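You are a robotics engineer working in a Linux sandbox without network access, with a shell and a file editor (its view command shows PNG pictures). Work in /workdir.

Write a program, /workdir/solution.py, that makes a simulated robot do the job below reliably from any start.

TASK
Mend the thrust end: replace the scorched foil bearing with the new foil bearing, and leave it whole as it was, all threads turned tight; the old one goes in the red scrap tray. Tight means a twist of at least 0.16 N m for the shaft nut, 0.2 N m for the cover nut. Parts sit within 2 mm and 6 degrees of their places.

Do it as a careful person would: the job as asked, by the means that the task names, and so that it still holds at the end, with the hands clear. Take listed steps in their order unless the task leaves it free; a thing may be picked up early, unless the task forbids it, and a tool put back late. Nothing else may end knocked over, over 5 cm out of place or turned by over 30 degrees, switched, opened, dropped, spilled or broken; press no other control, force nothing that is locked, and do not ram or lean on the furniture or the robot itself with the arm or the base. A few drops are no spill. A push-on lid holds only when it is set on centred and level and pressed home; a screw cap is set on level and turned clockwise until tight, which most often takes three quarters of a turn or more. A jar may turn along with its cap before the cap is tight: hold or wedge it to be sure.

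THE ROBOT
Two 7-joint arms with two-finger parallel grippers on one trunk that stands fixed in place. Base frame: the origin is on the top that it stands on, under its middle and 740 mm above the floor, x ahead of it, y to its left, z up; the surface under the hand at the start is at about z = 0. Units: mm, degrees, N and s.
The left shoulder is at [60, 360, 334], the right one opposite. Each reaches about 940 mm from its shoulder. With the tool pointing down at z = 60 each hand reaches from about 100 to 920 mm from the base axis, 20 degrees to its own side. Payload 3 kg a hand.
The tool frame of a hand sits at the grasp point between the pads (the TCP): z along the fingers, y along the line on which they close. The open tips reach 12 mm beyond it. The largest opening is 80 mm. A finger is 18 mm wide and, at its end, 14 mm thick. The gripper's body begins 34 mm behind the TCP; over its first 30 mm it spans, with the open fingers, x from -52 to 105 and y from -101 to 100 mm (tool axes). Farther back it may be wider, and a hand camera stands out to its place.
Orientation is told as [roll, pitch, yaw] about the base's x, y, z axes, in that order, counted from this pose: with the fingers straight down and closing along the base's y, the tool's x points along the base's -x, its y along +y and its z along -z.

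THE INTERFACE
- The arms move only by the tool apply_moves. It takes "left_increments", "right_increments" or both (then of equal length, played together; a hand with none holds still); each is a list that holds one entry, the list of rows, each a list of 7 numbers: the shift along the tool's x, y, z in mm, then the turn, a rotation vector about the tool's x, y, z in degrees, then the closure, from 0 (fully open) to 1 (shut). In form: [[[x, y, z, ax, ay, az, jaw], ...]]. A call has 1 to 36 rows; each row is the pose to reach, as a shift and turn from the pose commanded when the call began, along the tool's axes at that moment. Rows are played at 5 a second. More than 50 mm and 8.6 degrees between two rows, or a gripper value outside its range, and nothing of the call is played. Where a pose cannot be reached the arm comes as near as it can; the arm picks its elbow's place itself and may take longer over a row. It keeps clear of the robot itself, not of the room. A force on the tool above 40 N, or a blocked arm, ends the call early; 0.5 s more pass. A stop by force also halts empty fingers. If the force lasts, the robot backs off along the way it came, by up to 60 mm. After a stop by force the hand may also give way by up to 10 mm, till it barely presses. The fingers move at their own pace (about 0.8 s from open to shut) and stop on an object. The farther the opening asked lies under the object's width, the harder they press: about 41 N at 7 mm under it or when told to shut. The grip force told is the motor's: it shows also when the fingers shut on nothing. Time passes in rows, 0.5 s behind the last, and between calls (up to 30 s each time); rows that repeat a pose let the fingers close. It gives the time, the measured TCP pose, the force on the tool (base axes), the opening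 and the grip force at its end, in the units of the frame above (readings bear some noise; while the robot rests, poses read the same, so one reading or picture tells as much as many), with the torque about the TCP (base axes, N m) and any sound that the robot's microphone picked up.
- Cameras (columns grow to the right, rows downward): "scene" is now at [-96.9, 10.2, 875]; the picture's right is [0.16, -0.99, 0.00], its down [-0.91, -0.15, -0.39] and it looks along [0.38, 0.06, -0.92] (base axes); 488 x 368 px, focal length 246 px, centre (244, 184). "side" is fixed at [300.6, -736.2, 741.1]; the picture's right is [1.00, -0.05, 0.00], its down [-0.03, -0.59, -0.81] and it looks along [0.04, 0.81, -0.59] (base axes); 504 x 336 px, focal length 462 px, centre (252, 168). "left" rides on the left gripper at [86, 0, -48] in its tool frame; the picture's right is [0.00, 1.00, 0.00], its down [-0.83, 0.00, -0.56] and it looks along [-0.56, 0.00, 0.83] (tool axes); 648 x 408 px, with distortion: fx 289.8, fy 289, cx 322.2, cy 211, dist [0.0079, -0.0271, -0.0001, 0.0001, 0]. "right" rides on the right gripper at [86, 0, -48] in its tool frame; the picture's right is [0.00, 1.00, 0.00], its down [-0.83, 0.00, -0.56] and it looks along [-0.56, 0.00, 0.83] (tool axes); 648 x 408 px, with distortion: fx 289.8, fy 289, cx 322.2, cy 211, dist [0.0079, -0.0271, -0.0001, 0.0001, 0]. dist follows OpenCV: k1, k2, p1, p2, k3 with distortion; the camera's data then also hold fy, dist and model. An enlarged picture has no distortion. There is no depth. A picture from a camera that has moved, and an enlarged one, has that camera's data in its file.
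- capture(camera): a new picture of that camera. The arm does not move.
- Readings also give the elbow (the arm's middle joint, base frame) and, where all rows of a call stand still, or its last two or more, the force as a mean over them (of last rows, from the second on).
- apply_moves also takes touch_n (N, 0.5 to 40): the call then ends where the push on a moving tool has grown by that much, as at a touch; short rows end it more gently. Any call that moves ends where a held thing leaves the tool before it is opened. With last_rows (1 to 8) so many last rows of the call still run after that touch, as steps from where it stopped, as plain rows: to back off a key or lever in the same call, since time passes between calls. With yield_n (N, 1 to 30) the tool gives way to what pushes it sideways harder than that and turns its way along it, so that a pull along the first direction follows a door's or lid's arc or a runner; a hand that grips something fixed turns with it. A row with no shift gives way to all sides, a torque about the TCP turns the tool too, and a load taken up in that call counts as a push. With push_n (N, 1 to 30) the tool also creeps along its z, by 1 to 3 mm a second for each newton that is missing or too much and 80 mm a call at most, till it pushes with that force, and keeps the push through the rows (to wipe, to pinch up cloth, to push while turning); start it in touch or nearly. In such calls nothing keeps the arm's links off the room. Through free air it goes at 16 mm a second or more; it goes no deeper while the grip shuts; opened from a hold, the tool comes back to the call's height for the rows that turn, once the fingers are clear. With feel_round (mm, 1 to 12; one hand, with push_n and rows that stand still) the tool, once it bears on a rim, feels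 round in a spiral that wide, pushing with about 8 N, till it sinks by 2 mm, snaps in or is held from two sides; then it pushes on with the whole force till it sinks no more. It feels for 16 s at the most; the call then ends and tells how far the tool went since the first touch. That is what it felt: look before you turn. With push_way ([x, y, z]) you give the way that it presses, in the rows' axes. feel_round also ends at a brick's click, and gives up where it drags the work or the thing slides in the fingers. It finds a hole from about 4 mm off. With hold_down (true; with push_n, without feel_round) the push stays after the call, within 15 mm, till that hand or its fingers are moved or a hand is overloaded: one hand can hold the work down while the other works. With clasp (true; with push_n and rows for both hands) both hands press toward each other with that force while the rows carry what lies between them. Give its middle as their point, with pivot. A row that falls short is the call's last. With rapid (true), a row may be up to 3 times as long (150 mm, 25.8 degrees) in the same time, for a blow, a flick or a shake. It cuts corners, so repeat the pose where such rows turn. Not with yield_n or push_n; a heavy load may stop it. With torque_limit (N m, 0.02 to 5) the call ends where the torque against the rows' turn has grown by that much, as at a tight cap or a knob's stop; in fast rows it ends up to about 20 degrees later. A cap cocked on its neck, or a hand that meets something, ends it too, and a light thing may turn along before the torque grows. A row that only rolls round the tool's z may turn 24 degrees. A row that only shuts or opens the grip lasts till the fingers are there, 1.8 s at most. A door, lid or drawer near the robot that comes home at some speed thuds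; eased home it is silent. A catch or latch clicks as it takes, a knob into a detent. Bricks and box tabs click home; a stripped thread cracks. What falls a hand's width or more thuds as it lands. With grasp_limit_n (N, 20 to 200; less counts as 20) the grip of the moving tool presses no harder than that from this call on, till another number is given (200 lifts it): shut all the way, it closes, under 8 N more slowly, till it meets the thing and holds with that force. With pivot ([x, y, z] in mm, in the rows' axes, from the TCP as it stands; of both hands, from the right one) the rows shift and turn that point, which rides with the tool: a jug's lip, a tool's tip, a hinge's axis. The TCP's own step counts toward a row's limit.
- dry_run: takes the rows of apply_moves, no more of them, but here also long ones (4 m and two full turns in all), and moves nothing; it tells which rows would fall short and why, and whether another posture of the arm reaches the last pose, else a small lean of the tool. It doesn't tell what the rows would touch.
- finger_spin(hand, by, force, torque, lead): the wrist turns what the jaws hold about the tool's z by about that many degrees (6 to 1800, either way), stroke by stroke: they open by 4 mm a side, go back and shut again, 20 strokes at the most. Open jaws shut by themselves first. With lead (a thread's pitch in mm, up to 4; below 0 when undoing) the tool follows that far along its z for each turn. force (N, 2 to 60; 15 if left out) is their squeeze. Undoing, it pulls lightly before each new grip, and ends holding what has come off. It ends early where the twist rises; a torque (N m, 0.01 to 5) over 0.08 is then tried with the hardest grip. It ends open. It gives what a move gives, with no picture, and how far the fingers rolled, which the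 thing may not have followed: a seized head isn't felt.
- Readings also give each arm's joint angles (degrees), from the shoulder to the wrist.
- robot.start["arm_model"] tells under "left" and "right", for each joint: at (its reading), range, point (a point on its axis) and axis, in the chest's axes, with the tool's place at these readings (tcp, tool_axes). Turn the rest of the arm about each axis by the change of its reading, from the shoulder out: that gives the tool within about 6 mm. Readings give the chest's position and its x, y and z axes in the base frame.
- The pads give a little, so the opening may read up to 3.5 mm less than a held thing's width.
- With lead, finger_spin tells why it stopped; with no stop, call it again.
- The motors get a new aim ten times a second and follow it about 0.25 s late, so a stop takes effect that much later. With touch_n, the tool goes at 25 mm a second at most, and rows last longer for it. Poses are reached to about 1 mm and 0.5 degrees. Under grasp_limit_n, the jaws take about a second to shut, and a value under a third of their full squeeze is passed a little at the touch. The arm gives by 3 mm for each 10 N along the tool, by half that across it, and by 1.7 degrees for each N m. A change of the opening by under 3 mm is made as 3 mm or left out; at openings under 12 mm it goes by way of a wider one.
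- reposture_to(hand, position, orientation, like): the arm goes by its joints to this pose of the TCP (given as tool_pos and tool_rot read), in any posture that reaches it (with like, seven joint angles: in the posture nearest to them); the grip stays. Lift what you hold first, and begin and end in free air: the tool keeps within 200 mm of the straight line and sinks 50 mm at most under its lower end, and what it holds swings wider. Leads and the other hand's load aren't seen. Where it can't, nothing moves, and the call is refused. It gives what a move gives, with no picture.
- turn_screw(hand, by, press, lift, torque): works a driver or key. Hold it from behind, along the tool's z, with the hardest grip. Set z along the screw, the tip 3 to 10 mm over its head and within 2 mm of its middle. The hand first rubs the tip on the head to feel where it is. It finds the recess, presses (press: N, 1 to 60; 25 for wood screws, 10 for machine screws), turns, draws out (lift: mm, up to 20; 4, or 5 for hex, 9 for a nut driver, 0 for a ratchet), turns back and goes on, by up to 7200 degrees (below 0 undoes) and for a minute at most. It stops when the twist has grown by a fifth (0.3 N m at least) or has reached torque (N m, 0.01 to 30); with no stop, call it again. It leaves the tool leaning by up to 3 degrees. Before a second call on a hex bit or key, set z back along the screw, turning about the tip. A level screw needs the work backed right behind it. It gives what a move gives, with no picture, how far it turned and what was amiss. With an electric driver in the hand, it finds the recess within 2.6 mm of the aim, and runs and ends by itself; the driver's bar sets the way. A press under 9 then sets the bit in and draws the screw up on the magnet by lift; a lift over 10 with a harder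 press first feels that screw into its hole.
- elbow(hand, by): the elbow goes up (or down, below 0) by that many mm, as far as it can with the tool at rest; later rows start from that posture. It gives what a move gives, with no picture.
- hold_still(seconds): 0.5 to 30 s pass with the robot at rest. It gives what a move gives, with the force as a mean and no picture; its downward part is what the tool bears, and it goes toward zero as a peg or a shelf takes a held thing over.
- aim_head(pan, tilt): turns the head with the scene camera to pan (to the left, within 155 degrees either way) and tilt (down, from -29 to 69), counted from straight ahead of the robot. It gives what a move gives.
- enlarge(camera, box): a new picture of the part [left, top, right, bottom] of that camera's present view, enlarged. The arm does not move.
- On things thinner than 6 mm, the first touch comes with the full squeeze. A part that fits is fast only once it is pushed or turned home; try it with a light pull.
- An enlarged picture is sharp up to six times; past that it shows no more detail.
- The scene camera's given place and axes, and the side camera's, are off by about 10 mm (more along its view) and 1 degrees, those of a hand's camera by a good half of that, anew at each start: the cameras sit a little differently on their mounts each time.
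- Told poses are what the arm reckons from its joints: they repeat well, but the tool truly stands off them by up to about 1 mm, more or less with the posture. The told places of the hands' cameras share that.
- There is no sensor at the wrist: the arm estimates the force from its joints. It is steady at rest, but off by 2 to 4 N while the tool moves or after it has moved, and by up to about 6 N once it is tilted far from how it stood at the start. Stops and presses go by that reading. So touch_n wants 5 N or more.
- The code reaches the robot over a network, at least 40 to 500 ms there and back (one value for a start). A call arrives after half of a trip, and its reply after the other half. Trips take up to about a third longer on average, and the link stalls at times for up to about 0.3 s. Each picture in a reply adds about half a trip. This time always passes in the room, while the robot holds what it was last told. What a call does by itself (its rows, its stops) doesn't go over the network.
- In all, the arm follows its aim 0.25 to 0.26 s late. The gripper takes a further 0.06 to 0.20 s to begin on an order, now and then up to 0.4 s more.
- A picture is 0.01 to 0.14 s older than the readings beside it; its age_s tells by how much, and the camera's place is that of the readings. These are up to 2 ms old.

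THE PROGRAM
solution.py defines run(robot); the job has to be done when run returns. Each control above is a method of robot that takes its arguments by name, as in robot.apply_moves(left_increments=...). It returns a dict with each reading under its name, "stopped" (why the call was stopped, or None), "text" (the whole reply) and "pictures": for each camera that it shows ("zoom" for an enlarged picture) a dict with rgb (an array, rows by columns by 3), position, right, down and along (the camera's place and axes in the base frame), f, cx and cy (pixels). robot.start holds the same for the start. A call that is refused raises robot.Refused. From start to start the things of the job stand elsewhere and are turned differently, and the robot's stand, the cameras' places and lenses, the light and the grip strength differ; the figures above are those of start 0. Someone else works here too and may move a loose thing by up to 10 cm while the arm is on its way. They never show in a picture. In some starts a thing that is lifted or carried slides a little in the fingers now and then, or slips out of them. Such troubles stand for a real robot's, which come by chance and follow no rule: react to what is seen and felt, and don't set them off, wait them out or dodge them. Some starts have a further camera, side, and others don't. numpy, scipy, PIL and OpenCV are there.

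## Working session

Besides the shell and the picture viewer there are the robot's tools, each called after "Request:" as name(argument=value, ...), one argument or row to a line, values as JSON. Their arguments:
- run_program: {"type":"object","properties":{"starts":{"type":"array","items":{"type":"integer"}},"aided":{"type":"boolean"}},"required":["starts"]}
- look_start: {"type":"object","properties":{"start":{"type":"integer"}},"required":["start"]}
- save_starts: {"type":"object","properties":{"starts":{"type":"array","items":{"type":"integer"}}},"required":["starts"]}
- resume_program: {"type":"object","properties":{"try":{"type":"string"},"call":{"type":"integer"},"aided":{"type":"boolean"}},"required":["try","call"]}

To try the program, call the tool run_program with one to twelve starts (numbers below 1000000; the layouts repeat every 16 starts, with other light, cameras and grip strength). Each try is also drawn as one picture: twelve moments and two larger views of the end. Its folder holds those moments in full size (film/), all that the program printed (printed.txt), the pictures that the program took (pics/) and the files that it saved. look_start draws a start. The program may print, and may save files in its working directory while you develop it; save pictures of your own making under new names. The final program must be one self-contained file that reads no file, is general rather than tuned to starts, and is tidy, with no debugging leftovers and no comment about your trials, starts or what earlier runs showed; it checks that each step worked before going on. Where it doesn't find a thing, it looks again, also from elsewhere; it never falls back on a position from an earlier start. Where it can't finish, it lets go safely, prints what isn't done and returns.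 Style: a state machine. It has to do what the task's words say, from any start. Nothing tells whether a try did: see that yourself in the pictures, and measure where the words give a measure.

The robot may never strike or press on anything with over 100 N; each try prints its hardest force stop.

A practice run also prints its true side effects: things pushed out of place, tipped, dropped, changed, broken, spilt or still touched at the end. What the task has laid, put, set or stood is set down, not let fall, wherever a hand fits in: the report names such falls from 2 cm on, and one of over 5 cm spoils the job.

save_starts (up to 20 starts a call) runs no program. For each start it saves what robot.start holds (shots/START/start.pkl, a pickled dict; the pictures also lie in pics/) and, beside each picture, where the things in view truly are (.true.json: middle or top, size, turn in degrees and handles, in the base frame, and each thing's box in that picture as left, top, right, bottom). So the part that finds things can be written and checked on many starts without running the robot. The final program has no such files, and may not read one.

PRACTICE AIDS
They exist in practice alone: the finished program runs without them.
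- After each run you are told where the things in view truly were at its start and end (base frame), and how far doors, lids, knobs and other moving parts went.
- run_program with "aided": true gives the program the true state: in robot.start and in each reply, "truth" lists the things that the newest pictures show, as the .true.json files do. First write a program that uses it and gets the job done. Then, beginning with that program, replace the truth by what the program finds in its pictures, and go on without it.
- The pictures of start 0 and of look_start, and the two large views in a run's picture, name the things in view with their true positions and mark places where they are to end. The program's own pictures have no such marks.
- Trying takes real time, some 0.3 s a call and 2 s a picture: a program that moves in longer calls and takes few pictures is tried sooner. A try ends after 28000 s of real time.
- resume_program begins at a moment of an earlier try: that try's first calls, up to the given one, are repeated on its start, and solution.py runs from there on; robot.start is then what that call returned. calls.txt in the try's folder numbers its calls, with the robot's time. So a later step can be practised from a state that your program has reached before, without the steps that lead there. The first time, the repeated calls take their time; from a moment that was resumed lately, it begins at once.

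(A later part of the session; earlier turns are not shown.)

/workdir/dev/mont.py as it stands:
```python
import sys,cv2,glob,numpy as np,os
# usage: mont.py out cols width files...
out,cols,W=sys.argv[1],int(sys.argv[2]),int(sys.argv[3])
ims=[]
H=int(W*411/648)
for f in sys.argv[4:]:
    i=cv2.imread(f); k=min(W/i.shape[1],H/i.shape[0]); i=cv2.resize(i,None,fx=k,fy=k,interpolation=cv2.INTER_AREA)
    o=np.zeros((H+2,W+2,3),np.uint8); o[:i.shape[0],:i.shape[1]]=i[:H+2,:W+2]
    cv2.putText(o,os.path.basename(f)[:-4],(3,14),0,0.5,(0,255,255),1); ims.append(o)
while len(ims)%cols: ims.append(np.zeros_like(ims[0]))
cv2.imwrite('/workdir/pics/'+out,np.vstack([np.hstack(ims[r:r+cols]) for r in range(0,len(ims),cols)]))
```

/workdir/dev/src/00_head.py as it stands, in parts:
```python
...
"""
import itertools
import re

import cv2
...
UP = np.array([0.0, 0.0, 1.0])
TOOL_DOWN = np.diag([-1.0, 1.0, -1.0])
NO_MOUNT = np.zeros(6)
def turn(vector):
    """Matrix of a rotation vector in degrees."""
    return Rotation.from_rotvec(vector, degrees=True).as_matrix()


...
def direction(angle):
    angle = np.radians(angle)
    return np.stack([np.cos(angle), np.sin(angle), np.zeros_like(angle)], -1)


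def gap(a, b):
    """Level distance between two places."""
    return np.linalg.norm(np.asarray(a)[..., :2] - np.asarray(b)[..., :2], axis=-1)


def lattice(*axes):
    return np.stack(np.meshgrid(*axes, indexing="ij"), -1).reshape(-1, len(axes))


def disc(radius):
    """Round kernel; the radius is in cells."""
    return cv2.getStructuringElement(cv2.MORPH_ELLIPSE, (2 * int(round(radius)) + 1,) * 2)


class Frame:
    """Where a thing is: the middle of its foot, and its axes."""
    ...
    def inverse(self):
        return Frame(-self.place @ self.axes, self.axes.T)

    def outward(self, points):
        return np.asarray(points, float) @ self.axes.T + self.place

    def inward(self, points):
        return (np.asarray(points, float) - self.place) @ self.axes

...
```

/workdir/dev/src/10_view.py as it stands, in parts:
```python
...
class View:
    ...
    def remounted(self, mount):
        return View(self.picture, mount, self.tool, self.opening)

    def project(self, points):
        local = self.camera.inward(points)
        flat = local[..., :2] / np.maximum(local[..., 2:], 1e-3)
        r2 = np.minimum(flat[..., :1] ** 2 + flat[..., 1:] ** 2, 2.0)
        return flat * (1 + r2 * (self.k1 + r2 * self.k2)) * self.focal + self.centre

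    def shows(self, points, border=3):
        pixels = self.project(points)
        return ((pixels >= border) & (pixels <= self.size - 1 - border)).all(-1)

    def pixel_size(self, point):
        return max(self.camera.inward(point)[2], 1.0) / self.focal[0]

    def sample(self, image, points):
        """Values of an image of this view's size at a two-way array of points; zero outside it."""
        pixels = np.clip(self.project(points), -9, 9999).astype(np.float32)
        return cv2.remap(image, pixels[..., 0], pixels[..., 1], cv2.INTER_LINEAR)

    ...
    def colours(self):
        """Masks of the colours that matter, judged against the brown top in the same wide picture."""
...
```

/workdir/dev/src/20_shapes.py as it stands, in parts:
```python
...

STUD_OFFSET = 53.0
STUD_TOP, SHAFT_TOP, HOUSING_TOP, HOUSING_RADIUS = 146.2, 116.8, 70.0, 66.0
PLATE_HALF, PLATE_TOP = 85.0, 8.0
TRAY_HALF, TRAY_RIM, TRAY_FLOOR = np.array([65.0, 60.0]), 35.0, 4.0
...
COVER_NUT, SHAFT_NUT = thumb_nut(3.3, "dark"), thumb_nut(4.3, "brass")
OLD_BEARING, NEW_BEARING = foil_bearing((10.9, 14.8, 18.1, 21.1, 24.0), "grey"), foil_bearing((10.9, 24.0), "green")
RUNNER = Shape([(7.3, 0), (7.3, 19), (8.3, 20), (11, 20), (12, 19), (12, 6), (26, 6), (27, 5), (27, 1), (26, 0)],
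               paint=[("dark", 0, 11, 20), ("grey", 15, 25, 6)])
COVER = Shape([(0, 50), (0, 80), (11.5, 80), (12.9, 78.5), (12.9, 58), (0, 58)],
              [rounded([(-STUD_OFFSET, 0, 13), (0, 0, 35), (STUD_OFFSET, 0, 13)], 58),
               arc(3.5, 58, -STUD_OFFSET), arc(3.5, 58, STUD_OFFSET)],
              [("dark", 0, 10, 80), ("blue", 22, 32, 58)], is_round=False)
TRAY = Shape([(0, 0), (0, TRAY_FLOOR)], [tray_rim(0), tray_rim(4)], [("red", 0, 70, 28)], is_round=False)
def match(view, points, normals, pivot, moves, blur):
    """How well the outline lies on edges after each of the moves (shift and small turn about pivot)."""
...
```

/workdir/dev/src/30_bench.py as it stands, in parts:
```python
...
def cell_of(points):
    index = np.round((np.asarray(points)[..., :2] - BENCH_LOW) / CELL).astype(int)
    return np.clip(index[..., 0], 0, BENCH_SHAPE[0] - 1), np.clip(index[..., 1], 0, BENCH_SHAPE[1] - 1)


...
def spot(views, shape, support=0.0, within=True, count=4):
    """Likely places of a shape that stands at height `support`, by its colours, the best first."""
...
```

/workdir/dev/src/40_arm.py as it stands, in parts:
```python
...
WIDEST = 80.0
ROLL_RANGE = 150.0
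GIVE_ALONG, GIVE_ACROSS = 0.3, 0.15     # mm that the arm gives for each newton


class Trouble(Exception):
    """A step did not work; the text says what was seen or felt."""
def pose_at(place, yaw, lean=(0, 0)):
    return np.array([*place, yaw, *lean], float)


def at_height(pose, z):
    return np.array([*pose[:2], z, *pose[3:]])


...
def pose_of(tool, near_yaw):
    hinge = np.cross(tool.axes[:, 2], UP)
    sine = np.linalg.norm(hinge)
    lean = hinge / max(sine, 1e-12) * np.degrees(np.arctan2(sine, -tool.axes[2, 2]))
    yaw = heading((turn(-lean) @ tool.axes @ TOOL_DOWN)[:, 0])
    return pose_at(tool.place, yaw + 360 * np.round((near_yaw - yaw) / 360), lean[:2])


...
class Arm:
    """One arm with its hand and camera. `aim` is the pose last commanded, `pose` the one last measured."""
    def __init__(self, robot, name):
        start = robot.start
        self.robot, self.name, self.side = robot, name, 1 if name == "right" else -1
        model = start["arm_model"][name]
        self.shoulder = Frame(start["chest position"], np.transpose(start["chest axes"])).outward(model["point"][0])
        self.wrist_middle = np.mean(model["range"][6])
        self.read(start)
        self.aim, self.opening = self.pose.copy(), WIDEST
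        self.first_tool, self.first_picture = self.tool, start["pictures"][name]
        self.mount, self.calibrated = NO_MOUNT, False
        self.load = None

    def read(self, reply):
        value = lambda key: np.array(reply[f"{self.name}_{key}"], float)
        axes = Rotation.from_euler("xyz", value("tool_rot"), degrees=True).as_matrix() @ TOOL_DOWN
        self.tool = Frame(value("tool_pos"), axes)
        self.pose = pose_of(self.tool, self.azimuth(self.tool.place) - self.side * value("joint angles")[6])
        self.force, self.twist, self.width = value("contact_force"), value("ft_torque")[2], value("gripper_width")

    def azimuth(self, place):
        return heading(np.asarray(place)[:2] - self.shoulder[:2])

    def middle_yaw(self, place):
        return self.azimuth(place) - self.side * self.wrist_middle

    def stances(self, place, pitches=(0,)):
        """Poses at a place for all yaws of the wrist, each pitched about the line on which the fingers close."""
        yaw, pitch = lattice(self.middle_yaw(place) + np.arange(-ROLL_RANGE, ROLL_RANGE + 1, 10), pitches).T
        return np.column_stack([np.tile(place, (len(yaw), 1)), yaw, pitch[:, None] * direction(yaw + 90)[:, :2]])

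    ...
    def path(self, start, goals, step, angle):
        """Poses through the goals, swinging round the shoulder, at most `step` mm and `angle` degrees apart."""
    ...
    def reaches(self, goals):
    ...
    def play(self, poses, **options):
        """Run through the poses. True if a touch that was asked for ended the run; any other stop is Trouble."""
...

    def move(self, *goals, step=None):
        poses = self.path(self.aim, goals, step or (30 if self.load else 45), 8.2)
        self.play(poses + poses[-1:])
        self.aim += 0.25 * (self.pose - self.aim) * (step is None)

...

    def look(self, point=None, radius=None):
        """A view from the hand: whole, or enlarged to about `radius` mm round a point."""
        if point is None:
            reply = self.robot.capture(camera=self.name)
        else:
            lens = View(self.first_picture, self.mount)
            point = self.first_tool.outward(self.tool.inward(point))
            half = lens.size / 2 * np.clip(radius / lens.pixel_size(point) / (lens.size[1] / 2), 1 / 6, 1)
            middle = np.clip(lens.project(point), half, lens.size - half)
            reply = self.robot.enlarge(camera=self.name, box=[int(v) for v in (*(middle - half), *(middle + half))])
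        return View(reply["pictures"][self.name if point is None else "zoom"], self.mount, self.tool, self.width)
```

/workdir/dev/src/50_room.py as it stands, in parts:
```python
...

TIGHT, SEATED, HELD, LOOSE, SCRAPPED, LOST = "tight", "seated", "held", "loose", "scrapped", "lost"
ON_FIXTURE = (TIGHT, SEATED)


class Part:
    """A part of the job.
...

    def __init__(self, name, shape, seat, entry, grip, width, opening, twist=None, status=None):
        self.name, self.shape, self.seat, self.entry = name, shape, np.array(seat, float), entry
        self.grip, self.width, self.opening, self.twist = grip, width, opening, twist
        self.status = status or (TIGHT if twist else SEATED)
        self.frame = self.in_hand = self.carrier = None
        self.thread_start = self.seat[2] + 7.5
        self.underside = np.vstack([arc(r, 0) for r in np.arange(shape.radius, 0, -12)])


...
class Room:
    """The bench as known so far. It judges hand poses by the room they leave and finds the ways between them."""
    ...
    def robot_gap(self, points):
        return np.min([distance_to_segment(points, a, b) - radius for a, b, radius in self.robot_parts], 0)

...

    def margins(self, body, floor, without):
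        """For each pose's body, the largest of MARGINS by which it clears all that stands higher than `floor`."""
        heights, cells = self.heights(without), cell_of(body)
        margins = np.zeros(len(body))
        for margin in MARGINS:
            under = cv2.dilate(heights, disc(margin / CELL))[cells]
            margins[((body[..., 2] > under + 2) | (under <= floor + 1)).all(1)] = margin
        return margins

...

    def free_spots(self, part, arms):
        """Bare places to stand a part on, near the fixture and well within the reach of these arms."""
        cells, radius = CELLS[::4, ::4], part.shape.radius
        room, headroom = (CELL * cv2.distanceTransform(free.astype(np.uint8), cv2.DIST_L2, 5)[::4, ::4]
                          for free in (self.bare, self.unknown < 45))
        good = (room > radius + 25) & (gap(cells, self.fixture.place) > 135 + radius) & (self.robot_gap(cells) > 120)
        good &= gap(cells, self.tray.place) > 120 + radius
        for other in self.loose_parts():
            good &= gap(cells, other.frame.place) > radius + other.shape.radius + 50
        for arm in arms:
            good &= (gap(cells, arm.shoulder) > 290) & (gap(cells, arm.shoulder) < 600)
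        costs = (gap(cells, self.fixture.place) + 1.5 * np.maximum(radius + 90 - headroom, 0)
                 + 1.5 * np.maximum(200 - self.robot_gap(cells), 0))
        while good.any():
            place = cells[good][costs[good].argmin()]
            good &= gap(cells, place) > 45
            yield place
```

```bash
cd /workdir; for f in e5 e6 e7; do echo "== $f"; cat dev/$f.py; done; ls runs/011_start0 runs/011_start0/pics | head -60; head -c 1500 runs/011_start0/calls.txt
```

```text
== e5
def run(robot):
    a=Arm(robot,'right')
    C=np.array([260,-30,0.])
    def Z(z): return C+[0,0,z]
    a.mv(Z(165),w=34)
    a.turn(107-a.q[6])
    a.mv(Z(135));  r=a.go(Z(118.5),touch_n=8,step=4)
    robot.enlarge(camera='side',box=[170,170,260,240])
    span=305
    for i in range(14):
        a.go(w=0,grasp_limit_n=40 if i==0 else 20,v=i<2)
        r=a.turn(-span,dz=-span/360); print([ (t['centre'],t['yaw']) for t in truth(r,'shaft nut')+truth(r,'runner')])
        if i>=2:
            p=a.p.copy()
            r=a.mv(p+[0,0,5],touch_n=7,step=2,tag='pull')
            if not r['stopped']: break
            a.mv(p)
        a.mv(w=34)
        r=a.turn(span,v=False)
    a.go(a.p+[0,0,25],step=5)
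    a.mv(Z(175))
    a.turn(a.yaw-53)
    r=robot.capture(camera='right'); a.zoom(Z(100),110); a.zoom(a.p,70); tr(r,'shaft')
    a.mv([560,-330,200],0)
    a.mv([560,-330,30])
    r=a.go([560,-330,8],touch_n=6,step=4); tr(r,'shaft nut')
    r=a.mv(w=40,hold=1)
    a.mv([560,-330,200])
    a.mv(Z(200),53,w=40)
    a.mv(Z(150)); r=a.go(Z(102.5),touch_n=8,step=5)
    r=robot.capture(camera='right'); robot.enlarge(camera='side',box=[170,170,260,240])
    a.go(w=0,grasp_limit_n=30)
    r=a.go(Z(130),step=4,touch_n=15)
    a.mv(Z(190)); r=robot.capture(camera='right'); a.zoom(Z(100),90); a.zoom(a.p,110); tr(r,'runner')
    a.mv([560,-430,200],0)
    a.mv([560,-430,35])
    r=a.go([560,-430,10],touch_n=6,step=4); tr(r,'runner')
    r=a.mv(w=40,hold=1)
    a.mv([560,-430,80]); r=robot.capture(camera='right');
    a.mv([560,-430,200])
    a.mv(Z(200),53,w=62)
    a.mv(Z(150)); r=robot.capture(camera='right'); a.zoom(Z(95),90); r=a.go(Z(84),touch_n=8,step=5)
    r=robot.capture(camera='right'); robot.enlarge(camera='side',box=[170,170,260,240])
    a.go(w=0,grasp_limit_n=30)
    r=a.go(Z(95),step=2,touch_n=20); tr(r,'scorched')
    r=a.go(Z(130),step=4,touch_n=20); tr(r,'scorched')
    a.mv(Z(200)); r=robot.capture(camera='right'); a.zoom(Z(90),70); a.zoom(a.p,110); tr(r,'scorched')
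    robot.enlarge(camera='side',box=[170,170,260,240])
    a.mv([205,213,200],90); r=robot.capture(camera='right')
    a.mv([205,213,50]); r=a.go([205,213,25],touch_n=6,step=4); tr(r,'scorched')
    a.mv(w=60); a.mv([205,213,200]); r=robot.capture(camera='right')
    a.mv(Z(200),53); r=robot.capture(camera='right'); a.zoom(Z(90),70)
== e6
def run(robot):
    a=Arm(robot,'right')
    C=np.array([260,-30,0.])
    def Z(z): return C+[0,0,z]
    a.go(np.r_[a.p[:2],200],step=10)
    a.mv(Z(200),53,w=40)
    a.mv(Z(150)); r=a.go(Z(102.5),touch_n=8,step=5)
    a.go(w=0,grasp_limit_n=200,hold=2)
    r=a.go(Z(130),step=4,touch_n=15); a.mv(Z(190))
    a.mv([400,-470,190],0); a.mv([480,-470,190],0)
    a.mv([480,-470,35])
    r=a.go([480,-470,10],touch_n=6,step=4); tr(r,'runner')
    r=a.mv(w=40,hold=1)
    a.mv([480,-470,200]); a.mv([400,-470,200])
    a.mv(Z(200),53,w=62)
    a.mv(Z(130)); a.go(Z(83),w=62,step=5,touch_n=8)
    r=a.go(w=0,grasp_limit_n=200,hold=2)
    for z in (85,87,89,91,93,95,97,99,101,103,105,108,112):
        r=a.go(Z(z),step=1,hold=2); tr(r,'scorched')
    r=a.go(Z(135),step=4,touch_n=20); tr(r,'scorched')
    a.mv(Z(200)); r=robot.capture(camera='right'); a.zoom(Z(90),70); a.zoom(a.p,110); tr(r,'scorched')
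    robot.enlarge(camera='side',box=[170,170,260,240])
    a.mv([205,213,200],90); r=robot.capture(camera='right')
    a.mv([205,213,50]); r=a.go([205,213,25],touch_n=6,step=4); tr(r,'scorched')
    a.mv(w=60); a.mv([205,213,200]); r=robot.capture(camera='right')
    a.mv(Z(200),53); r=robot.capture(camera='right'); a.zoom(Z(90),70)
    B=np.array([301,-140,0.])
    a.mv(B+[0,0,200],110,w=66); a.mv(B+[0,0,130]); r=robot.capture(camera='right'); a.zoom(B+[0,0,20],100)
    a.go(B+[0,0,29],step=5,touch_n=8); r=robot.capture(camera='right')
    a.go(w=0,hold=2); a.mv(B+[0,0,200],step=20); r=robot.capture(camera='right'); a.zoom(a.p,110); tr(r,'new')
    a.mv(Z(200),53); r=a.mv(Z(155),hold=2); tr(r,'new'); r=robot.capture(camera='right'); a.zoom(Z(125),110)
    r=a.go(Z(80),step=4,touch_n=7); tr(r,'new')
    for i in range(12):
        r=a.go(a.p-[0,0,2],step=1,hold=2); tr(r,'new')
        if r['right_contact_force'][2]>30: break
    robot.capture(camera='right')
== e7
def run(robot):
    a=Arm(robot,'right')
    C=np.array([260,-30,0.])
    def Z(z): return C+[0,0,z]
    def where(n,i=0):
        return np.array(truth(robot.capture(camera='scene'),n)[i]['centre'])
    a.go(a.p+[0,0,3],w=62,hold=2)
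    r=a.go(np.r_[a.p[:2],200],step=10); r=robot.capture(camera='right'); tr(r)
    P=np.array([481,-470,0.])
    a.mv([400,-470,200],0,w=44); a.mv(P+[0,0,200]); a.mv(P+[0,0,40]); a.go(P+[0,0,19],step=3,touch_n=8)
    a.go(w=0,hold=2,grasp_limit_n=200); a.mv(P+[0,0,190]); a.mv([400,-400,190]); a.mv(Z(190),53); r=a.go(Z(145),hold=2); tr(r,'runner')
    r=a.go(Z(108),step=3,touch_n=7); tr(r,'runner')
    r=a.go(Z(98),step=1,touch_n=7); tr(r,'runner')
    a.mv(w=40); a.mv(Z(200),step=20); r=robot.capture(camera='right'); tr(r,'runner','new')
    P=np.array([559,-332,0.])
    a.mv([450,-400,200],0,w=44); a.mv(P+[0,0,200],-20); a.mv(P+[0,0,40]); a.go(P+[0,0,15],step=3,touch_n=8)
    a.go(w=0,hold=2,grasp_limit_n=200); a.mv(P+[0,0,190]); a.mv([400,-400,190]); a.mv(Z(190),53)
    a.turn(-200-a.q[6])
    r=a.go(Z(140),hold=2); tr(r,'shaft')
    r=a.go(Z(118),step=1,touch_n=6); tr(r,'shaft')
    r=a.go(a.p-[0,0,1.5],hold=2); tr(r,'shaft')
    span=300
    for i in range(14):
        r=a.turn(span,dz=span/360,torque_limit=0.15,step=12); tr(r,'shaft')
        if r['stopped']: break
        a.mv(w=34)
        r=a.turn(-span,v=False)
        a.mv(w=0)
    for i in range(8):
        r=a.turn(4,hold=2,step=2); tr(r,'shaft')
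    robot.capture(camera='right')
runs/011_start0:
calls.txt
film
film.png
pics
printed.txt
solution.py

runs/011_start0/pics:
212_zoom.json
212_zoom.png
248_right.json
248_right.png
249_zoom.json
249_zoom.png
250_zoom.json
250_zoom.png
251_zoom.json
251_zoom.png
253_right.json
253_right.png
258_right.json
258_right.png
260_right.json
260_right.png
261_zoom.json
261_zoom.png
264_right.json
264_right.png
265_zoom.json
265_zoom.png
267_right.json
267_right.png
270_right.json
270_right.png
271_zoom.json
271_zoom.png
275_right.json
275_right.png
276_zoom.json
276_zoom.png
282_right.json
282_right.png
1 2.7 s apply_moves
2 5.4 s apply_moves
3 6.8 s apply_moves
4 6.8 s capture
5 7.8 s apply_moves
6 7.9 s capture
7 8.0 s enlarge
8 9.1 s apply_moves
9 9.2 s capture
10 9.3 s enlarge
11 10.6 s apply_moves
12 10.6 s capture
13 10.7 s enlarge
14 13.1 s apply_moves
15 64.5 s finger_spin
16 64.6 s capture
17 64.7 s enlarge
18 139.4 s finger_spin
19 139.5 s capture
20 139.6 s enlarge
21 198.1 s finger_spin
22 198.2 s capture
23 199.6 s apply_moves
24 199.7 s capture
25 199.7 s enlarge
26 199.8 s enlarge
27 200.8 s apply_moves
28 206.2 s apply_moves
29 207.8 s apply_moves
30 209.5 s apply_moves
31 210.5 s apply_moves
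32 211.6 s apply_moves
33 211.7 s capture
34 212.9 s apply_moves
35 215.7 s apply_moves
36 216.6 s apply_moves
37 218.1 s apply_moves
38 219.1 s apply_moves
39 220.2 s apply_moves
40 223.5 s apply_moves
41 224.9 s apply_moves
42 228.1 s apply_moves
43 229.4 s apply_moves
44 232.6 s apply_moves
45 234.4 s apply_moves
46 237.6 s apply_moves
47 238.7 s apply_moves
48 241.9 s apply_moves
49 242.8 s apply_moves
50 246.0 s apply_moves
51 247.3 s apply_moves
52 250.5 s apply_moves
53 252.4 s apply_moves
54 255.6 s apply_moves
55 256.9 s apply_moves
56 260.2 s apply_moves
57 261.6 s apply_moves
58 264.8 s apply_moves
59 266.2 s apply_moves
60 269.3 s apply_moves
61 270.2 s apply_moves
62 271.0 s apply_moves
63 272.4 s apply_moves
64 275.5 s apply_moves
65 276.9 s apply_moves
66 280.1 s apply_moves
67 281.1 s apply_moves
68 281.9 s apply_moves
69 283.3 s apply_moves
70 286.5 s ap
```

```bash
cd /workdir; python dev/mont.py a.png 3 640 runs/011_start0/pics/{248_right,250_zoom,260_right,261_zoom,264_right,271_zoom,275_right,276_zoom,282_right}.png; tail -5 runs/011_start0/calls.txt; cat runs/011_start0/printed.txt | tail -40 | cut -c1-260
```

```text
248 549.7 s apply_moves
249 551.1 s apply_moves
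250 552.5 s apply_moves
251 553.8 s apply_moves
252 553.9 s capture
     T scorched foil bearing [260.0, -30.0, 69.0] [50.0, 50.0, 30.0] -98.0 0 [54.0, 84.0]
 go [260. -30.  91.] t=500.3 p=[260.1 -30.1 83.3] r=[-0.2 -0.3 52.9] F=[5.0 0.6 -20.7] Tz=-0.08 w=49.3 g=39.9 
     T scorched foil bearing [260.0, -30.0, 69.0] [50.0, 50.0, 30.0] -98.0 1 [54.0, 85.0]
 go [260. -30.  93.] t=501.6 p=[259.9 -30.0 85.5] r=[-0.2 -0.2 52.8] F=[1.0 -3.5 -21.4] Tz=-0.18 w=49.3 g=40.3 
     T scorched foil bearing [260.0, -30.0, 71.0] [50.0, 50.0, 30.0] -97.0 1 [56.0, 87.0]
 go [260. -30.  95.] t=503.0 p=[259.7 -30.0 87.8] r=[-0.2 -0.3 52.9] F=[4.4 0.0 -21.1] Tz=-0.26 w=49.0 g=39.9 
     T scorched foil bearing [260.0, -30.0, 73.0] [50.0, 50.0, 30.0] -96.0 1 [58.0, 89.0]
 go [260. -30.  97.] t=504.4 p=[259.5 -30.2 89.3] r=[-0.2 -0.3 52.8] F=[2.8 -0.1 -21.1] Tz=-0.24 w=49.0 g=39.6 
     T scorched foil bearing [260.0, -30.0, 75.0] [50.0, 50.0, 30.0] -96.0 1 [59.0, 90.0]
 go [260. -30.  99.] t=505.7 p=[260.8 -29.9 94.8] r=[-0.1 -0.4 52.9] F=[0.7 1.2 -12.4] Tz=-0.18 w=49.0 g=39.5 
     T scorched foil bearing [261.0, -30.0, 79.0] [50.0, 50.0, 30.0] -95.0 0 [64.0, 94.0]
 go [260. -30. 101.] t=507.1 p=[260.5 -29.8 99.1] r=[-0.2 -0.3 52.9] F=[1.7 0.1 -3.6] Tz=-0.15 w=49.0 g=39.1 
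     T scorched foil bearing [261.0, -30.0, 84.0] [50.0, 50.0, 30.0] -95.0 0 [69.0, 99.0]
 go [260. -30. 103.] t=508.5 p=[260.4 -30.0 101.6] r=[-0.2 -0.3 52.9] F=[1.2 0.1 -2.4] Tz=-0.16 w=49.0 g=38.9 
     T scorched foil bearing [261.0, -30.0, 86.0] [50.0, 50.0, 30.0] -95.0 0 [71.0, 101.0]
 go [260. -30. 105.] t=509.8 p=[260.6 -30.0 104.3] r=[-0.2 -0.3 52.9] F=[1.4 -1.3 -1.8] Tz=-0.11 w=49.0 g=39.0 
     T scorched foil bearing [261.0, -30.0, 89.0] [50.0, 50.0, 30.0] -95.0 0 [74.0, 104.0]
 go [260. -30. 108.] t=511.4 p=[260.6 -29.9 106.4] r=[-0.2 -0.3 52.9] F=[0.9 -1.4 -1.8] Tz=-0.16 w=49.0 g=38.8 
     T scorched foil bearing [261.0, -30.0, 91.0] [50.0, 50.0, 30.0] -95.0 0 [76.0, 106.0]
 go [260. -30. 112.] t=513.1 p=[260.7 -29.6 111.0] r=[-0.2 -0.3 52.9] F=[0.5 -1.7 -0.8] Tz=-0.19 w=49.0 g=38.5 
     T scorched foil bearing [261.0, -30.0, 96.0] [50.0, 50.0, 30.0] -95.0 0 [80.0, 111.0]
 go [260. -30. 135.] t=514.9 p=[260.0 -29.9 134.1] r=[-0.2 -0.3 52.9] F=[1.3 1.0 -2.9] Tz=0.05 w=49.0 g=39.2 
     T scorched foil bearing [260.0, -30.0, 119.0] [50.0, 50.0, 30.0] -95.0 0 [103.0, 134.0]
     T scorched foil bearing [260.0, -30.0, 184.0] [50.0, 50.0, 30.0] -95.0 1 [168.0, 199.0]
 go [205. 213.  25.] t=522.7 p=[205.9 213.2 35.0] r=[-0.2 0.1 89.8] F=[1.4 0.6 -2.2] Tz=-0.02 w=49.0 g=38.8 ["stopped in row 6 (right hand): the force on the tool changed by as much as was asked; the commanded pose now lies on the row's line, as far along as t
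     T scorched foil bearing [206.0, 213.0, 19.0] [50.0, 50.0, 30.0] -58.0 0 [4.0, 34.0]
 go [ 301. -140.   29.] t=535.9 p=[301.6 -139.6 27.7] r=[0.0 0.0 110.1] F=[2.2 -0.3 0.8] Tz=-0.04 w=66.0 g=0.0 
 go [ 301. -140.   29.] t=537.4 p=[301.5 -139.7 27.8] r=[0.0 0.0 110.0] F=[1.7 -0.5 0.9] Tz=-0.06 w=49.0 g=41.0 
     T new foil bearing [301.0, -141.0, 186.0] [50.0, 50.0, 30.0] 56.0 0 [171.0, 201.0]
     T new foil bearing [260.0, -31.0, 141.0] [50.0, 50.0, 30.0] -1.0 0 [126.0, 157.0]
 go [260. -30.  80.] t=548.4 p=[259.7 -29.5 82.8] r=[0.0 0.2 53.4] F=[2.3 0.5 -1.7] Tz=0.0 w=49.0 g=40.8 ['stopped in row 19 (right hand): the force on the tool passed its limit at 65 N (the readings are from after the stop); the commanded pose is now the m']
     T new foil bearing [259.0, -30.0, 70.0] [50.0, 50.0, 30.0] -1.0 0 [55.0, 85.0]
 go [259.7 -29.5  80.8] t=549.7 p=[259.8 -29.4 82.7] r=[0.0 -0.2 53.3] F=[0.4 -1.4 4.4] Tz=0.01 w=49.0 g=41.0 
     T new foil bearing [260.0, -30.0, 70.0] [50.0, 50.0, 30.0] -1.0 1 [55.0, 85.0]
 go [259.7 -29.5  78.8] t=551.1 p=[259.9 -29.3 82.7] r=[0.0 -0.4 53.3] F=[-2.1 -4.7 13.7] Tz=-0.01 w=49.0 g=41.1 
     T new foil bearing [260.0, -30.0, 70.0] [50.0, 50.0, 30.0] -1.0 1 [55.0, 86.0]
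 go [259.7 -29.5  76.8] t=552.5 p=[259.9 -29.2 82.7] r=[0.0 -0.5 53.3] F=[-4.2 -7.2 22.9] Tz=0.0 w=49.0 g=40.8 
     T new foil bearing [260.0, -30.0, 70.0] [50.0, 50.0, 30.0] -1.0 1 [54.0, 86.0]
 go [259.7 -29.5  74.8] t=553.8 p=[260.0 -29.1 82.7] r=[0.0 -0.6 53.2] F=[-5.7 -9.2 30.9] Tz=-0.18 w=49.0 g=40.4 
     T new foil bearing [260.0, -30.0, 70.0] [50.0, 50.0, 30.0] -1.0 1 [54.0, 86.0]
```

View /workdir/pics/a.png

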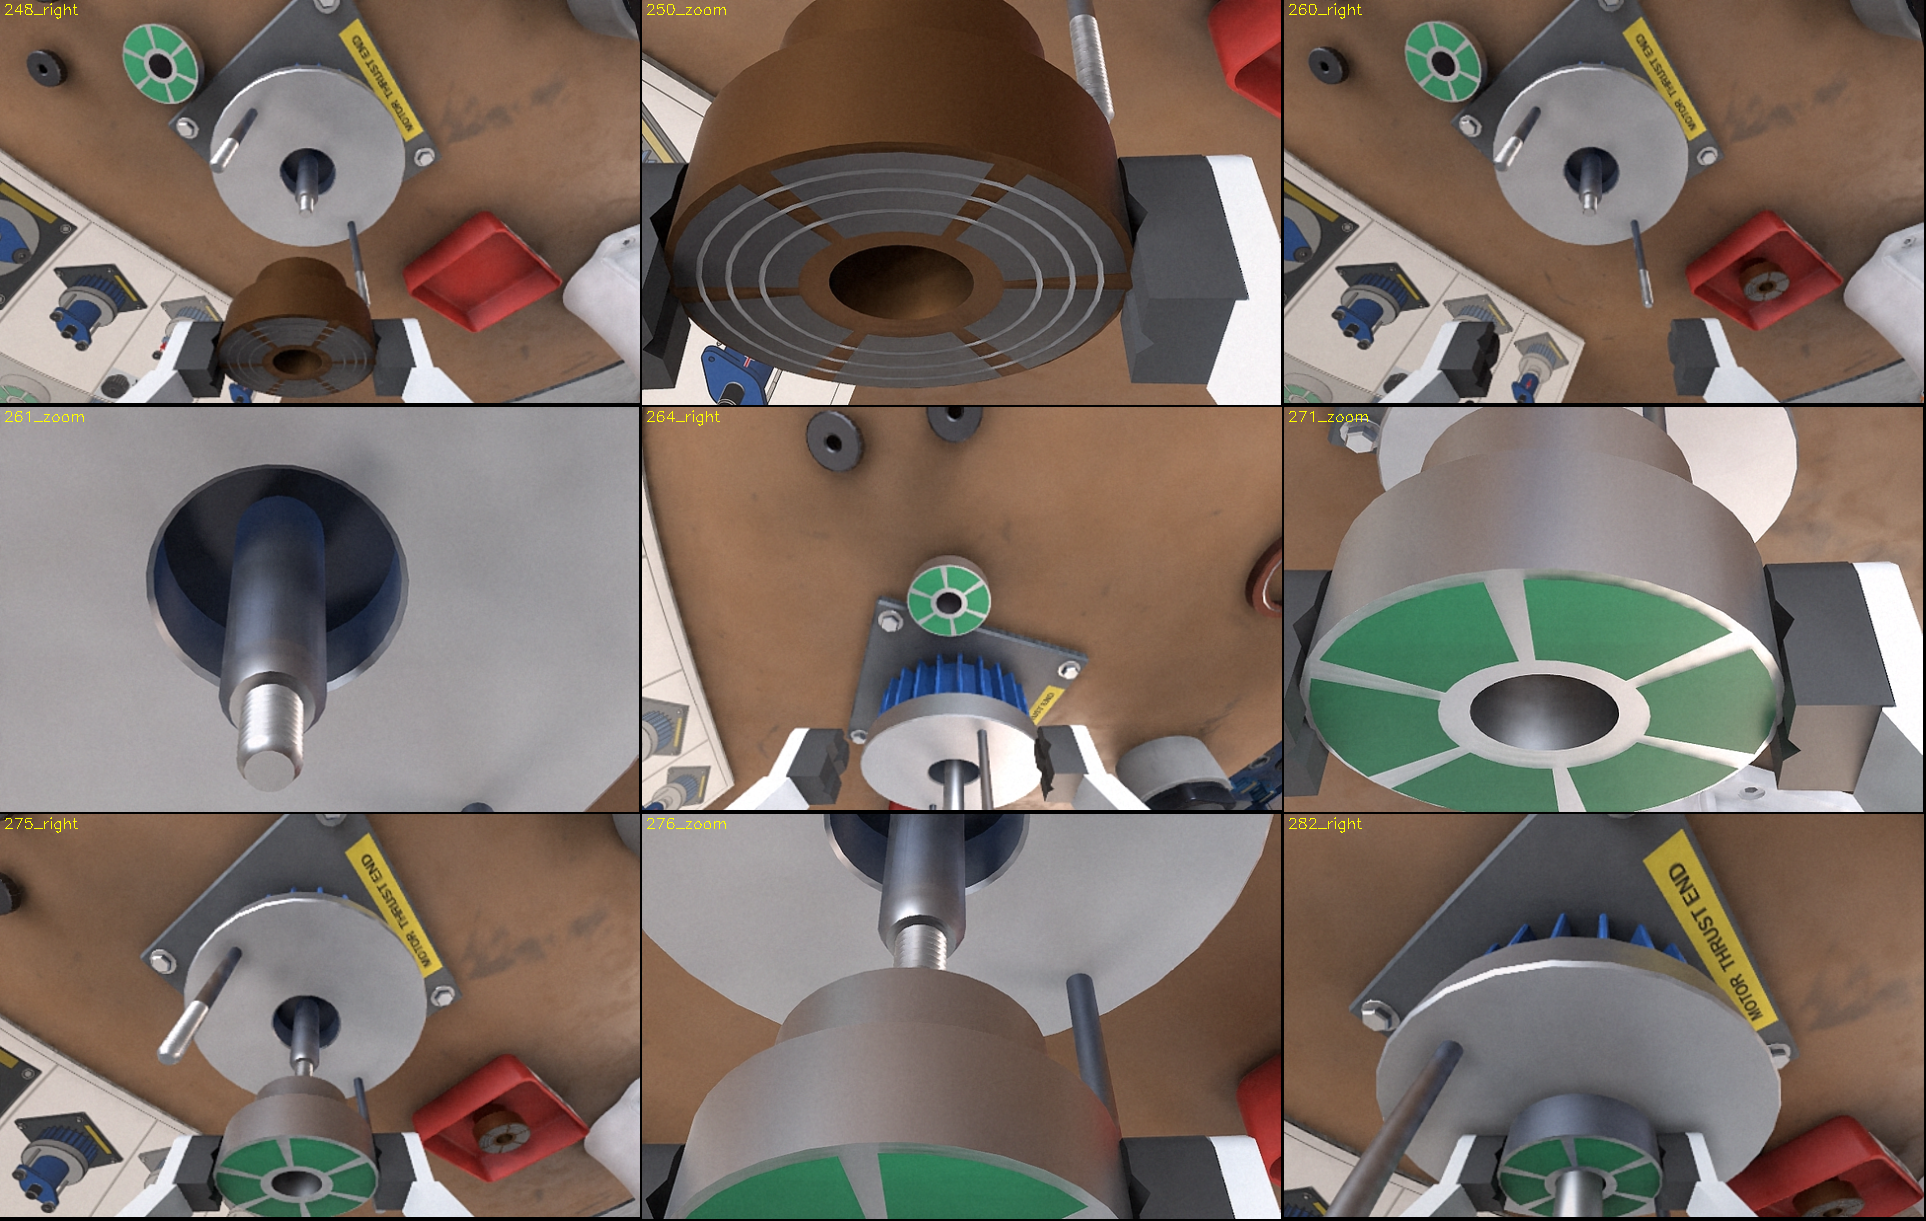

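```bash
cd /workdir/dev/src && python - <<'EOF'
import re
s=open('00_head.py').read()
s=s.replace("import itertools\nimport re\n","from collections import Counter\nfrom enum import Enum, auto\n")
open('00_head.py','w').write(s)

s=open('20_shapes.py').read()
s=s.rstrip()+'''


def calibrate(views, anchor, features, mount):
    """The camera's mount and the frame `anchor` that best explain the views, and the mean miss in mm.

    features: (shape, frame) of the things that are fixed in the anchor's frame.
    """
    def moved(change):
        return Frame(anchor.place + [*change[:2], 0], turn(change[2] * UP) @ anchor.axes)

    def misses(values):
        frame = moved(values[6:])
        off = [(view.remounted(values[:6]).project(frame.outward(top)) - pixel) * view.pixel_size(frame.outward(top))
               for view, top, pixel in sightings]
        return np.concatenate([*off, values * np.repeat([0.02, 0.15, 0.001], 3)])

    values = np.r_[mount, 0, 0, 0]
    for span in (18, 2.5):
        sightings = []
        for view in (view.remounted(values[:6]) for view in views):
            for shape, local in features:
                frame, top = moved(values[6:]) @ local, shape.height * UP
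                if view.shows(frame.outward(top), 25):
                    frame, score = fit([view], shape, frame, [span, span, 0, 0, 0, 0])
                    if score > FAIR_MATCH:
                        sightings.append((view, local.outward(top), view.project(frame.outward(top))))
        if len(sightings) < max(4, len(views) * len(features) / 2):
            return mount, anchor, np.inf
        values = least_squares(misses, values, loss="soft_l1", f_scale=0.3).x
    return values[:6], moved(values[6:]), abs(misses(values)[:-9]).mean()
'''
s=s.replace("STUD_OFFSET = 53.0\n","FAIR_MATCH = 0.2\nSTUD_OFFSET = 53.0\n")
open('20_shapes.py','w').write(s+'\n\n')

s=open('40_arm.py').read()
s=s.replace("GIVE_ALONG, GIVE_ACROSS = 0.3, 0.15     # mm that the arm gives for each newton\n","PLAY = np.array([0.6, 0.6, 0.8, 0.4, 0.4, 0.4])     # how far the tool may rest from its aim\n")
s=s.replace('''        self.mount, self.calibrated = NO_MOUNT, False
        self.load = None
''','''        self.mount, self.calibrated = NO_MOUNT, False
        self.load, self.parked = None, False
        rest = self.shoulder * [1, 1, 0] + 540 * direction(-105.0 * self.side) + 500 * UP
        self.rest = pose_at(rest, self.middle_yaw(rest))
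''')
a=s.index("    def move(self"); b=s.index("    def look(")
s=s[:a]+'''    def move(self, *goals):
        """Move through free air. Rows count from the aim, so its drift from the measured pose is taken out."""
        poses = self.path(self.aim, goals, 30 if self.load else 45, 8.2)
        self.play(poses + poses[-1:])
        drift = self.pose - self.aim
        self.aim += drift - 0.75 * np.clip(drift, -PLAY, PLAY)

    def slide_to(self, z, step=2.0):
        """Go straight up or down, `step` mm a row, whatever holds the tool back."""
        poses = self.path(self.aim, [at_height(self.aim, z)], step, 8.2)
        self.play(poses + poses[-1:])

    def feel_down(self, z, step=1.4):
        """Go straight down to z, slowly. True if the tool met something first."""
        return self.play(self.path(self.aim, [at_height(self.aim, z)], step, 8.2), touch_n=8)

    def set_opening(self, opening):
        self.opening = opening
        self.play([self.aim, self.aim])

    def roll(self, opening, yaw, z):
        """Bring the fingers to the opening, then roll the hand to the yaw and on to the height z."""
        self.opening = opening
        poses = self.path(self.aim, [pose_at((*self.aim[:2], z), yaw, self.aim[4:])], 1, 23.5)
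        self.play([self.aim] + poses + poses[-1:])

    def holds(self, part):
        return abs(self.width - part.width) < 3.5

'''+s[b:]
open('40_arm.py','w').write(s)

s=open('50_room.py').read()
s=s.replace('''TIGHT, SEATED, HELD, LOOSE, SCRAPPED, LOST = "tight", "seated", "held", "loose", "scrapped", "lost"
ON_FIXTURE = (TIGHT, SEATED)
''','''HOME, PERCHED, HELD = "in its seat", "on its post, but not home", "in the hand"
LOOSE, SCRAPPED, LOST = "lying loose", "in the scrap tray", "not found"
ON_POST = (HOME, PERCHED)
THREAD_LENGTH, THREAD_PITCH = 7.0, 1.0
''')
s=s.replace('''twist=None, status=None):
        self.name, self.shape, self.seat, self.entry = name, shape, np.array(seat, float), entry
        self.grip, self.width, self.opening, self.twist = grip, width, opening, twist
        self.status = status or (TIGHT if twist else SEATED)
        self.frame = self.in_hand = self.carrier = None
        self.thread_start = self.seat[2] + 7.5
''','''twist=None, status=HOME):
        self.name, self.shape, self.seat, self.entry = name, shape, np.array(seat, float), entry
        self.grip, self.width, self.opening, self.twist = grip, width, opening, twist
        self.status, self.frame, self.in_hand = status, None, None
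        self.rest = self.seat[2] + (THREAD_LENGTH if twist else 0)
''')
a=s.index("    def margins("); b=s.index("    def free_spots(")
s=s[:a]+'''    def margins(self, body, above, without):
        """For each pose's body, the largest of MARGINS by which it clears all that stands higher than `above`."""
        heights, cells = self.heights(without), cell_of(body)
        margins = np.zeros(len(body))
        for margin in MARGINS:
            under = cv2.dilate(heights, disc(margin / CELL))[cells]
            margins[((body[..., 2] > under + 2) | (under <= above + 1)).all(1)] = margin
        return margins

    def clear_heights(self, arm, poses):
        """For each pose, the height of the grasp point at which the arm passes over everything."""
        body = arm.body(poses, max(arm.opening, arm.width))
        under = cv2.dilate(self.heights(), disc(15 / CELL))[cell_of(body)]
        return (under - body[..., 2]).max(1) + poses[:, 2] + 18

    def route(self, arm, goal):
        """Straight up, across on a taut line over all that is in the way, and straight down to the goal."""
        if gap(arm.aim, goal) < 4 and abs(arm.aim[3:] - goal[3:]).max() < 3:
            return [goal]
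        poses = np.array([arm.aim] + arm.path(arm.aim, [goal], 15, 8))
        poses[:, 2] = np.maximum(poses[:, 2], self.clear_heights(arm, poses))
        corners = [0]
        while corners[-1] < len(poses) - 1:
            ahead = np.arange(corners[-1] + 1, len(poses))
            corners.append(ahead[np.argmax((poses[ahead, 2] - poses[corners[-1], 2] - 0.5) / (ahead - corners[-1]))])
        return [poses[0], *poses[corners], poses[-1], goal]

    def choose(self, arm, poses, costs, opening, above=0.0, without=None, tries=30):
        """The best of the poses that leaves room round the hand and that the arm can get to from above, or None."""
        body = arm.body(poses, opening)
        margins, stretch = self.margins(body, above, without), arm.stretch(poses)
        costs = (costs + np.interp(margins, (3, 10, 30), (60, 22, 0)) + 0.03 * abs(poses[:, 3] - arm.aim[3])
                 + 0.7 * np.maximum(65 - self.robot_gap(body[:, ::5]).min(1), 0)
                 + np.maximum(215 - stretch, 0) + np.maximum(stretch - 690, 0))
        costs[(margins == 0) | (stretch < 185) | (stretch > 730) | (body[..., 2].min(1) < -1)] = np.inf
        for _ in range(tries):
            best = costs.argmin()
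            if np.isinf(costs[best]):
                break
            pose = poses[best]
            if arm.reaches(self.route(arm, at_height(pose, pose[2] + 90)) + [pose]):
                return pose
            costs[(abs(poses - pose) <= [20, 20, 20, 12, 7, 7]).all(1)] += 15
            costs[best] = np.inf
        return None

'''+s[b:]
s=s.rstrip()+'''

    def is_bare(self, view, place, carried):
        """Whether a wide view from the hand that carries a part still shows the bare top round a place."""
        top, shown = view.colours()["top"], np.ones(view.rgb.shape[:2], np.float32)
        fingers = view.tool.outward(lattice([-10, 10], np.array([-1, 1]) * (view.opening / 2 + 18), [-15, 13]))
        load = (view.tool @ carried.in_hand).outward(np.vstack([carried.shape.points, carried.underside]))
        for cloud in (fingers, load):
            cv2.fillConvexPoly(shown, cv2.convexHull(view.project(cloud).astype(np.int32)), 0.0)
        seen = view.sample(cv2.erode(shown, disc(8)), CELLS) > 0.9
        seen &= gap(CELLS, place) < carried.shape.radius + 25
        covered = seen & (view.sample(top, CELLS) < 0.5)
        if covered.sum() * CELL ** 2 < 250:
            return True
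        self.bare &= ~covered
        return False


'''
open('50_room.py','w').write(s)
EOF
cat > 60_job.py <<'EOF'
# ------------------------------------------------------------------ the job

SURVEY_POSES = [pose_at((420, -300, 420), 0), pose_at((420, -300, 420), 100),
                pose_at((420, 60, 420), 190), pose_at((380, 200, 420), -45)]
FURTHER_POSES = [pose_at((380, 200, 400), 120), pose_at((330, -60, 400), 160),
                 pose_at((580, -150, 400), 60), pose_at((400, -520, 400), -90)]
FIXTURE_TOP = 152.0
STUD_SIDESTEP = 40.0        # yaw from the line of the studs at which the hand passes between them
MOST_STROKES = 24
MOST_TROUBLES = 5           # for one step on one part
MOST_STEPS = 150


class State(Enum):
    SURVEY = auto()
    CALIBRATE = auto()
    MAP = auto()
    PLAN = auto()
    UNSCREW = auto()
    LIFT_OFF = auto()
    STOW = auto()
    SCRAP = auto()
    FETCH = auto()
    SEAT = auto()
    TIGHTEN = auto()
    SEARCH = auto()
    INSPECT = auto()
    RECOVER = auto()
    GIVE_UP = auto()
    RETIRE = auto()
    DONE = auto()


class Job:
    """The state machine. Each state is a method that returns the next state, or raises Trouble.

    The right arm does the work; the left one only fetches or scraps where the right one can't reach.
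    """

    def __init__(self, robot):
        self.robot = robot
        self.right, self.left = self.arms = Arm(robot, "right"), Arm(robot, "left")
        self.nuts = [Part(f"{side} cover nut", COVER_NUT, (x, 0, 128), STUD_TOP, 14.5, 25, 34, twist=0.2)
                     for side, x in (("right", STUD_OFFSET), ("left", -STUD_OFFSET))]
        self.cover = Part("cover", COVER, (0, 0, 70), 97, 73, 25.5, 42)
        self.shaft_nut = Part("shaft nut", SHAFT_NUT, (0, 0, 104), SHAFT_TOP, 14.5, 25, 34, twist=0.16)
        self.runner = Part("runner", RUNNER, (0, 0, 84), SHAFT_TOP, 20.5, 23.5, 40)
        self.old = Part("scorched bearing", OLD_BEARING, (0, 0, 54), SHAFT_TOP, 30.5, 49, 62)
        self.new = Part("new bearing", NEW_BEARING, (0, 0, 54), SHAFT_TOP, 30.5, 49, 62, status=LOST)
        self.strip_order = [*self.nuts, self.cover, self.shaft_nut, self.runner, self.old]
        self.build_order = [self.new, self.runner, self.shaft_nut, self.cover, *self.nuts]
        self.room = Room(self.arms, robot.start["pictures"]["scene"]["position"], [*self.strip_order, self.new])
        self.arm, self.scrapper, self.part = self.right, self.right, None
        self.views, self.outlooks = [], SURVEY_POSES + FURTHER_POSES
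        self.cover_places = []
        self.troubles, self.resume = Counter(), State.SURVEY

    def run(self):
        state = State.SURVEY
        for _ in range(MOST_STEPS):
            if state is State.DONE:
                return
            state = self.step(state)
        self.step(self.step(State.GIVE_UP))

    def step(self, state):
        try:
            return getattr(self, state.name.lower())()
        except (Trouble, self.robot.Refused) as trouble:
            print(f"{state.name.lower()}{f' ({self.part.name})' if self.part else ''}: {trouble}")
            if state in (State.GIVE_UP, State.RETIRE):
                return State.RETIRE if state is State.GIVE_UP else State.DONE
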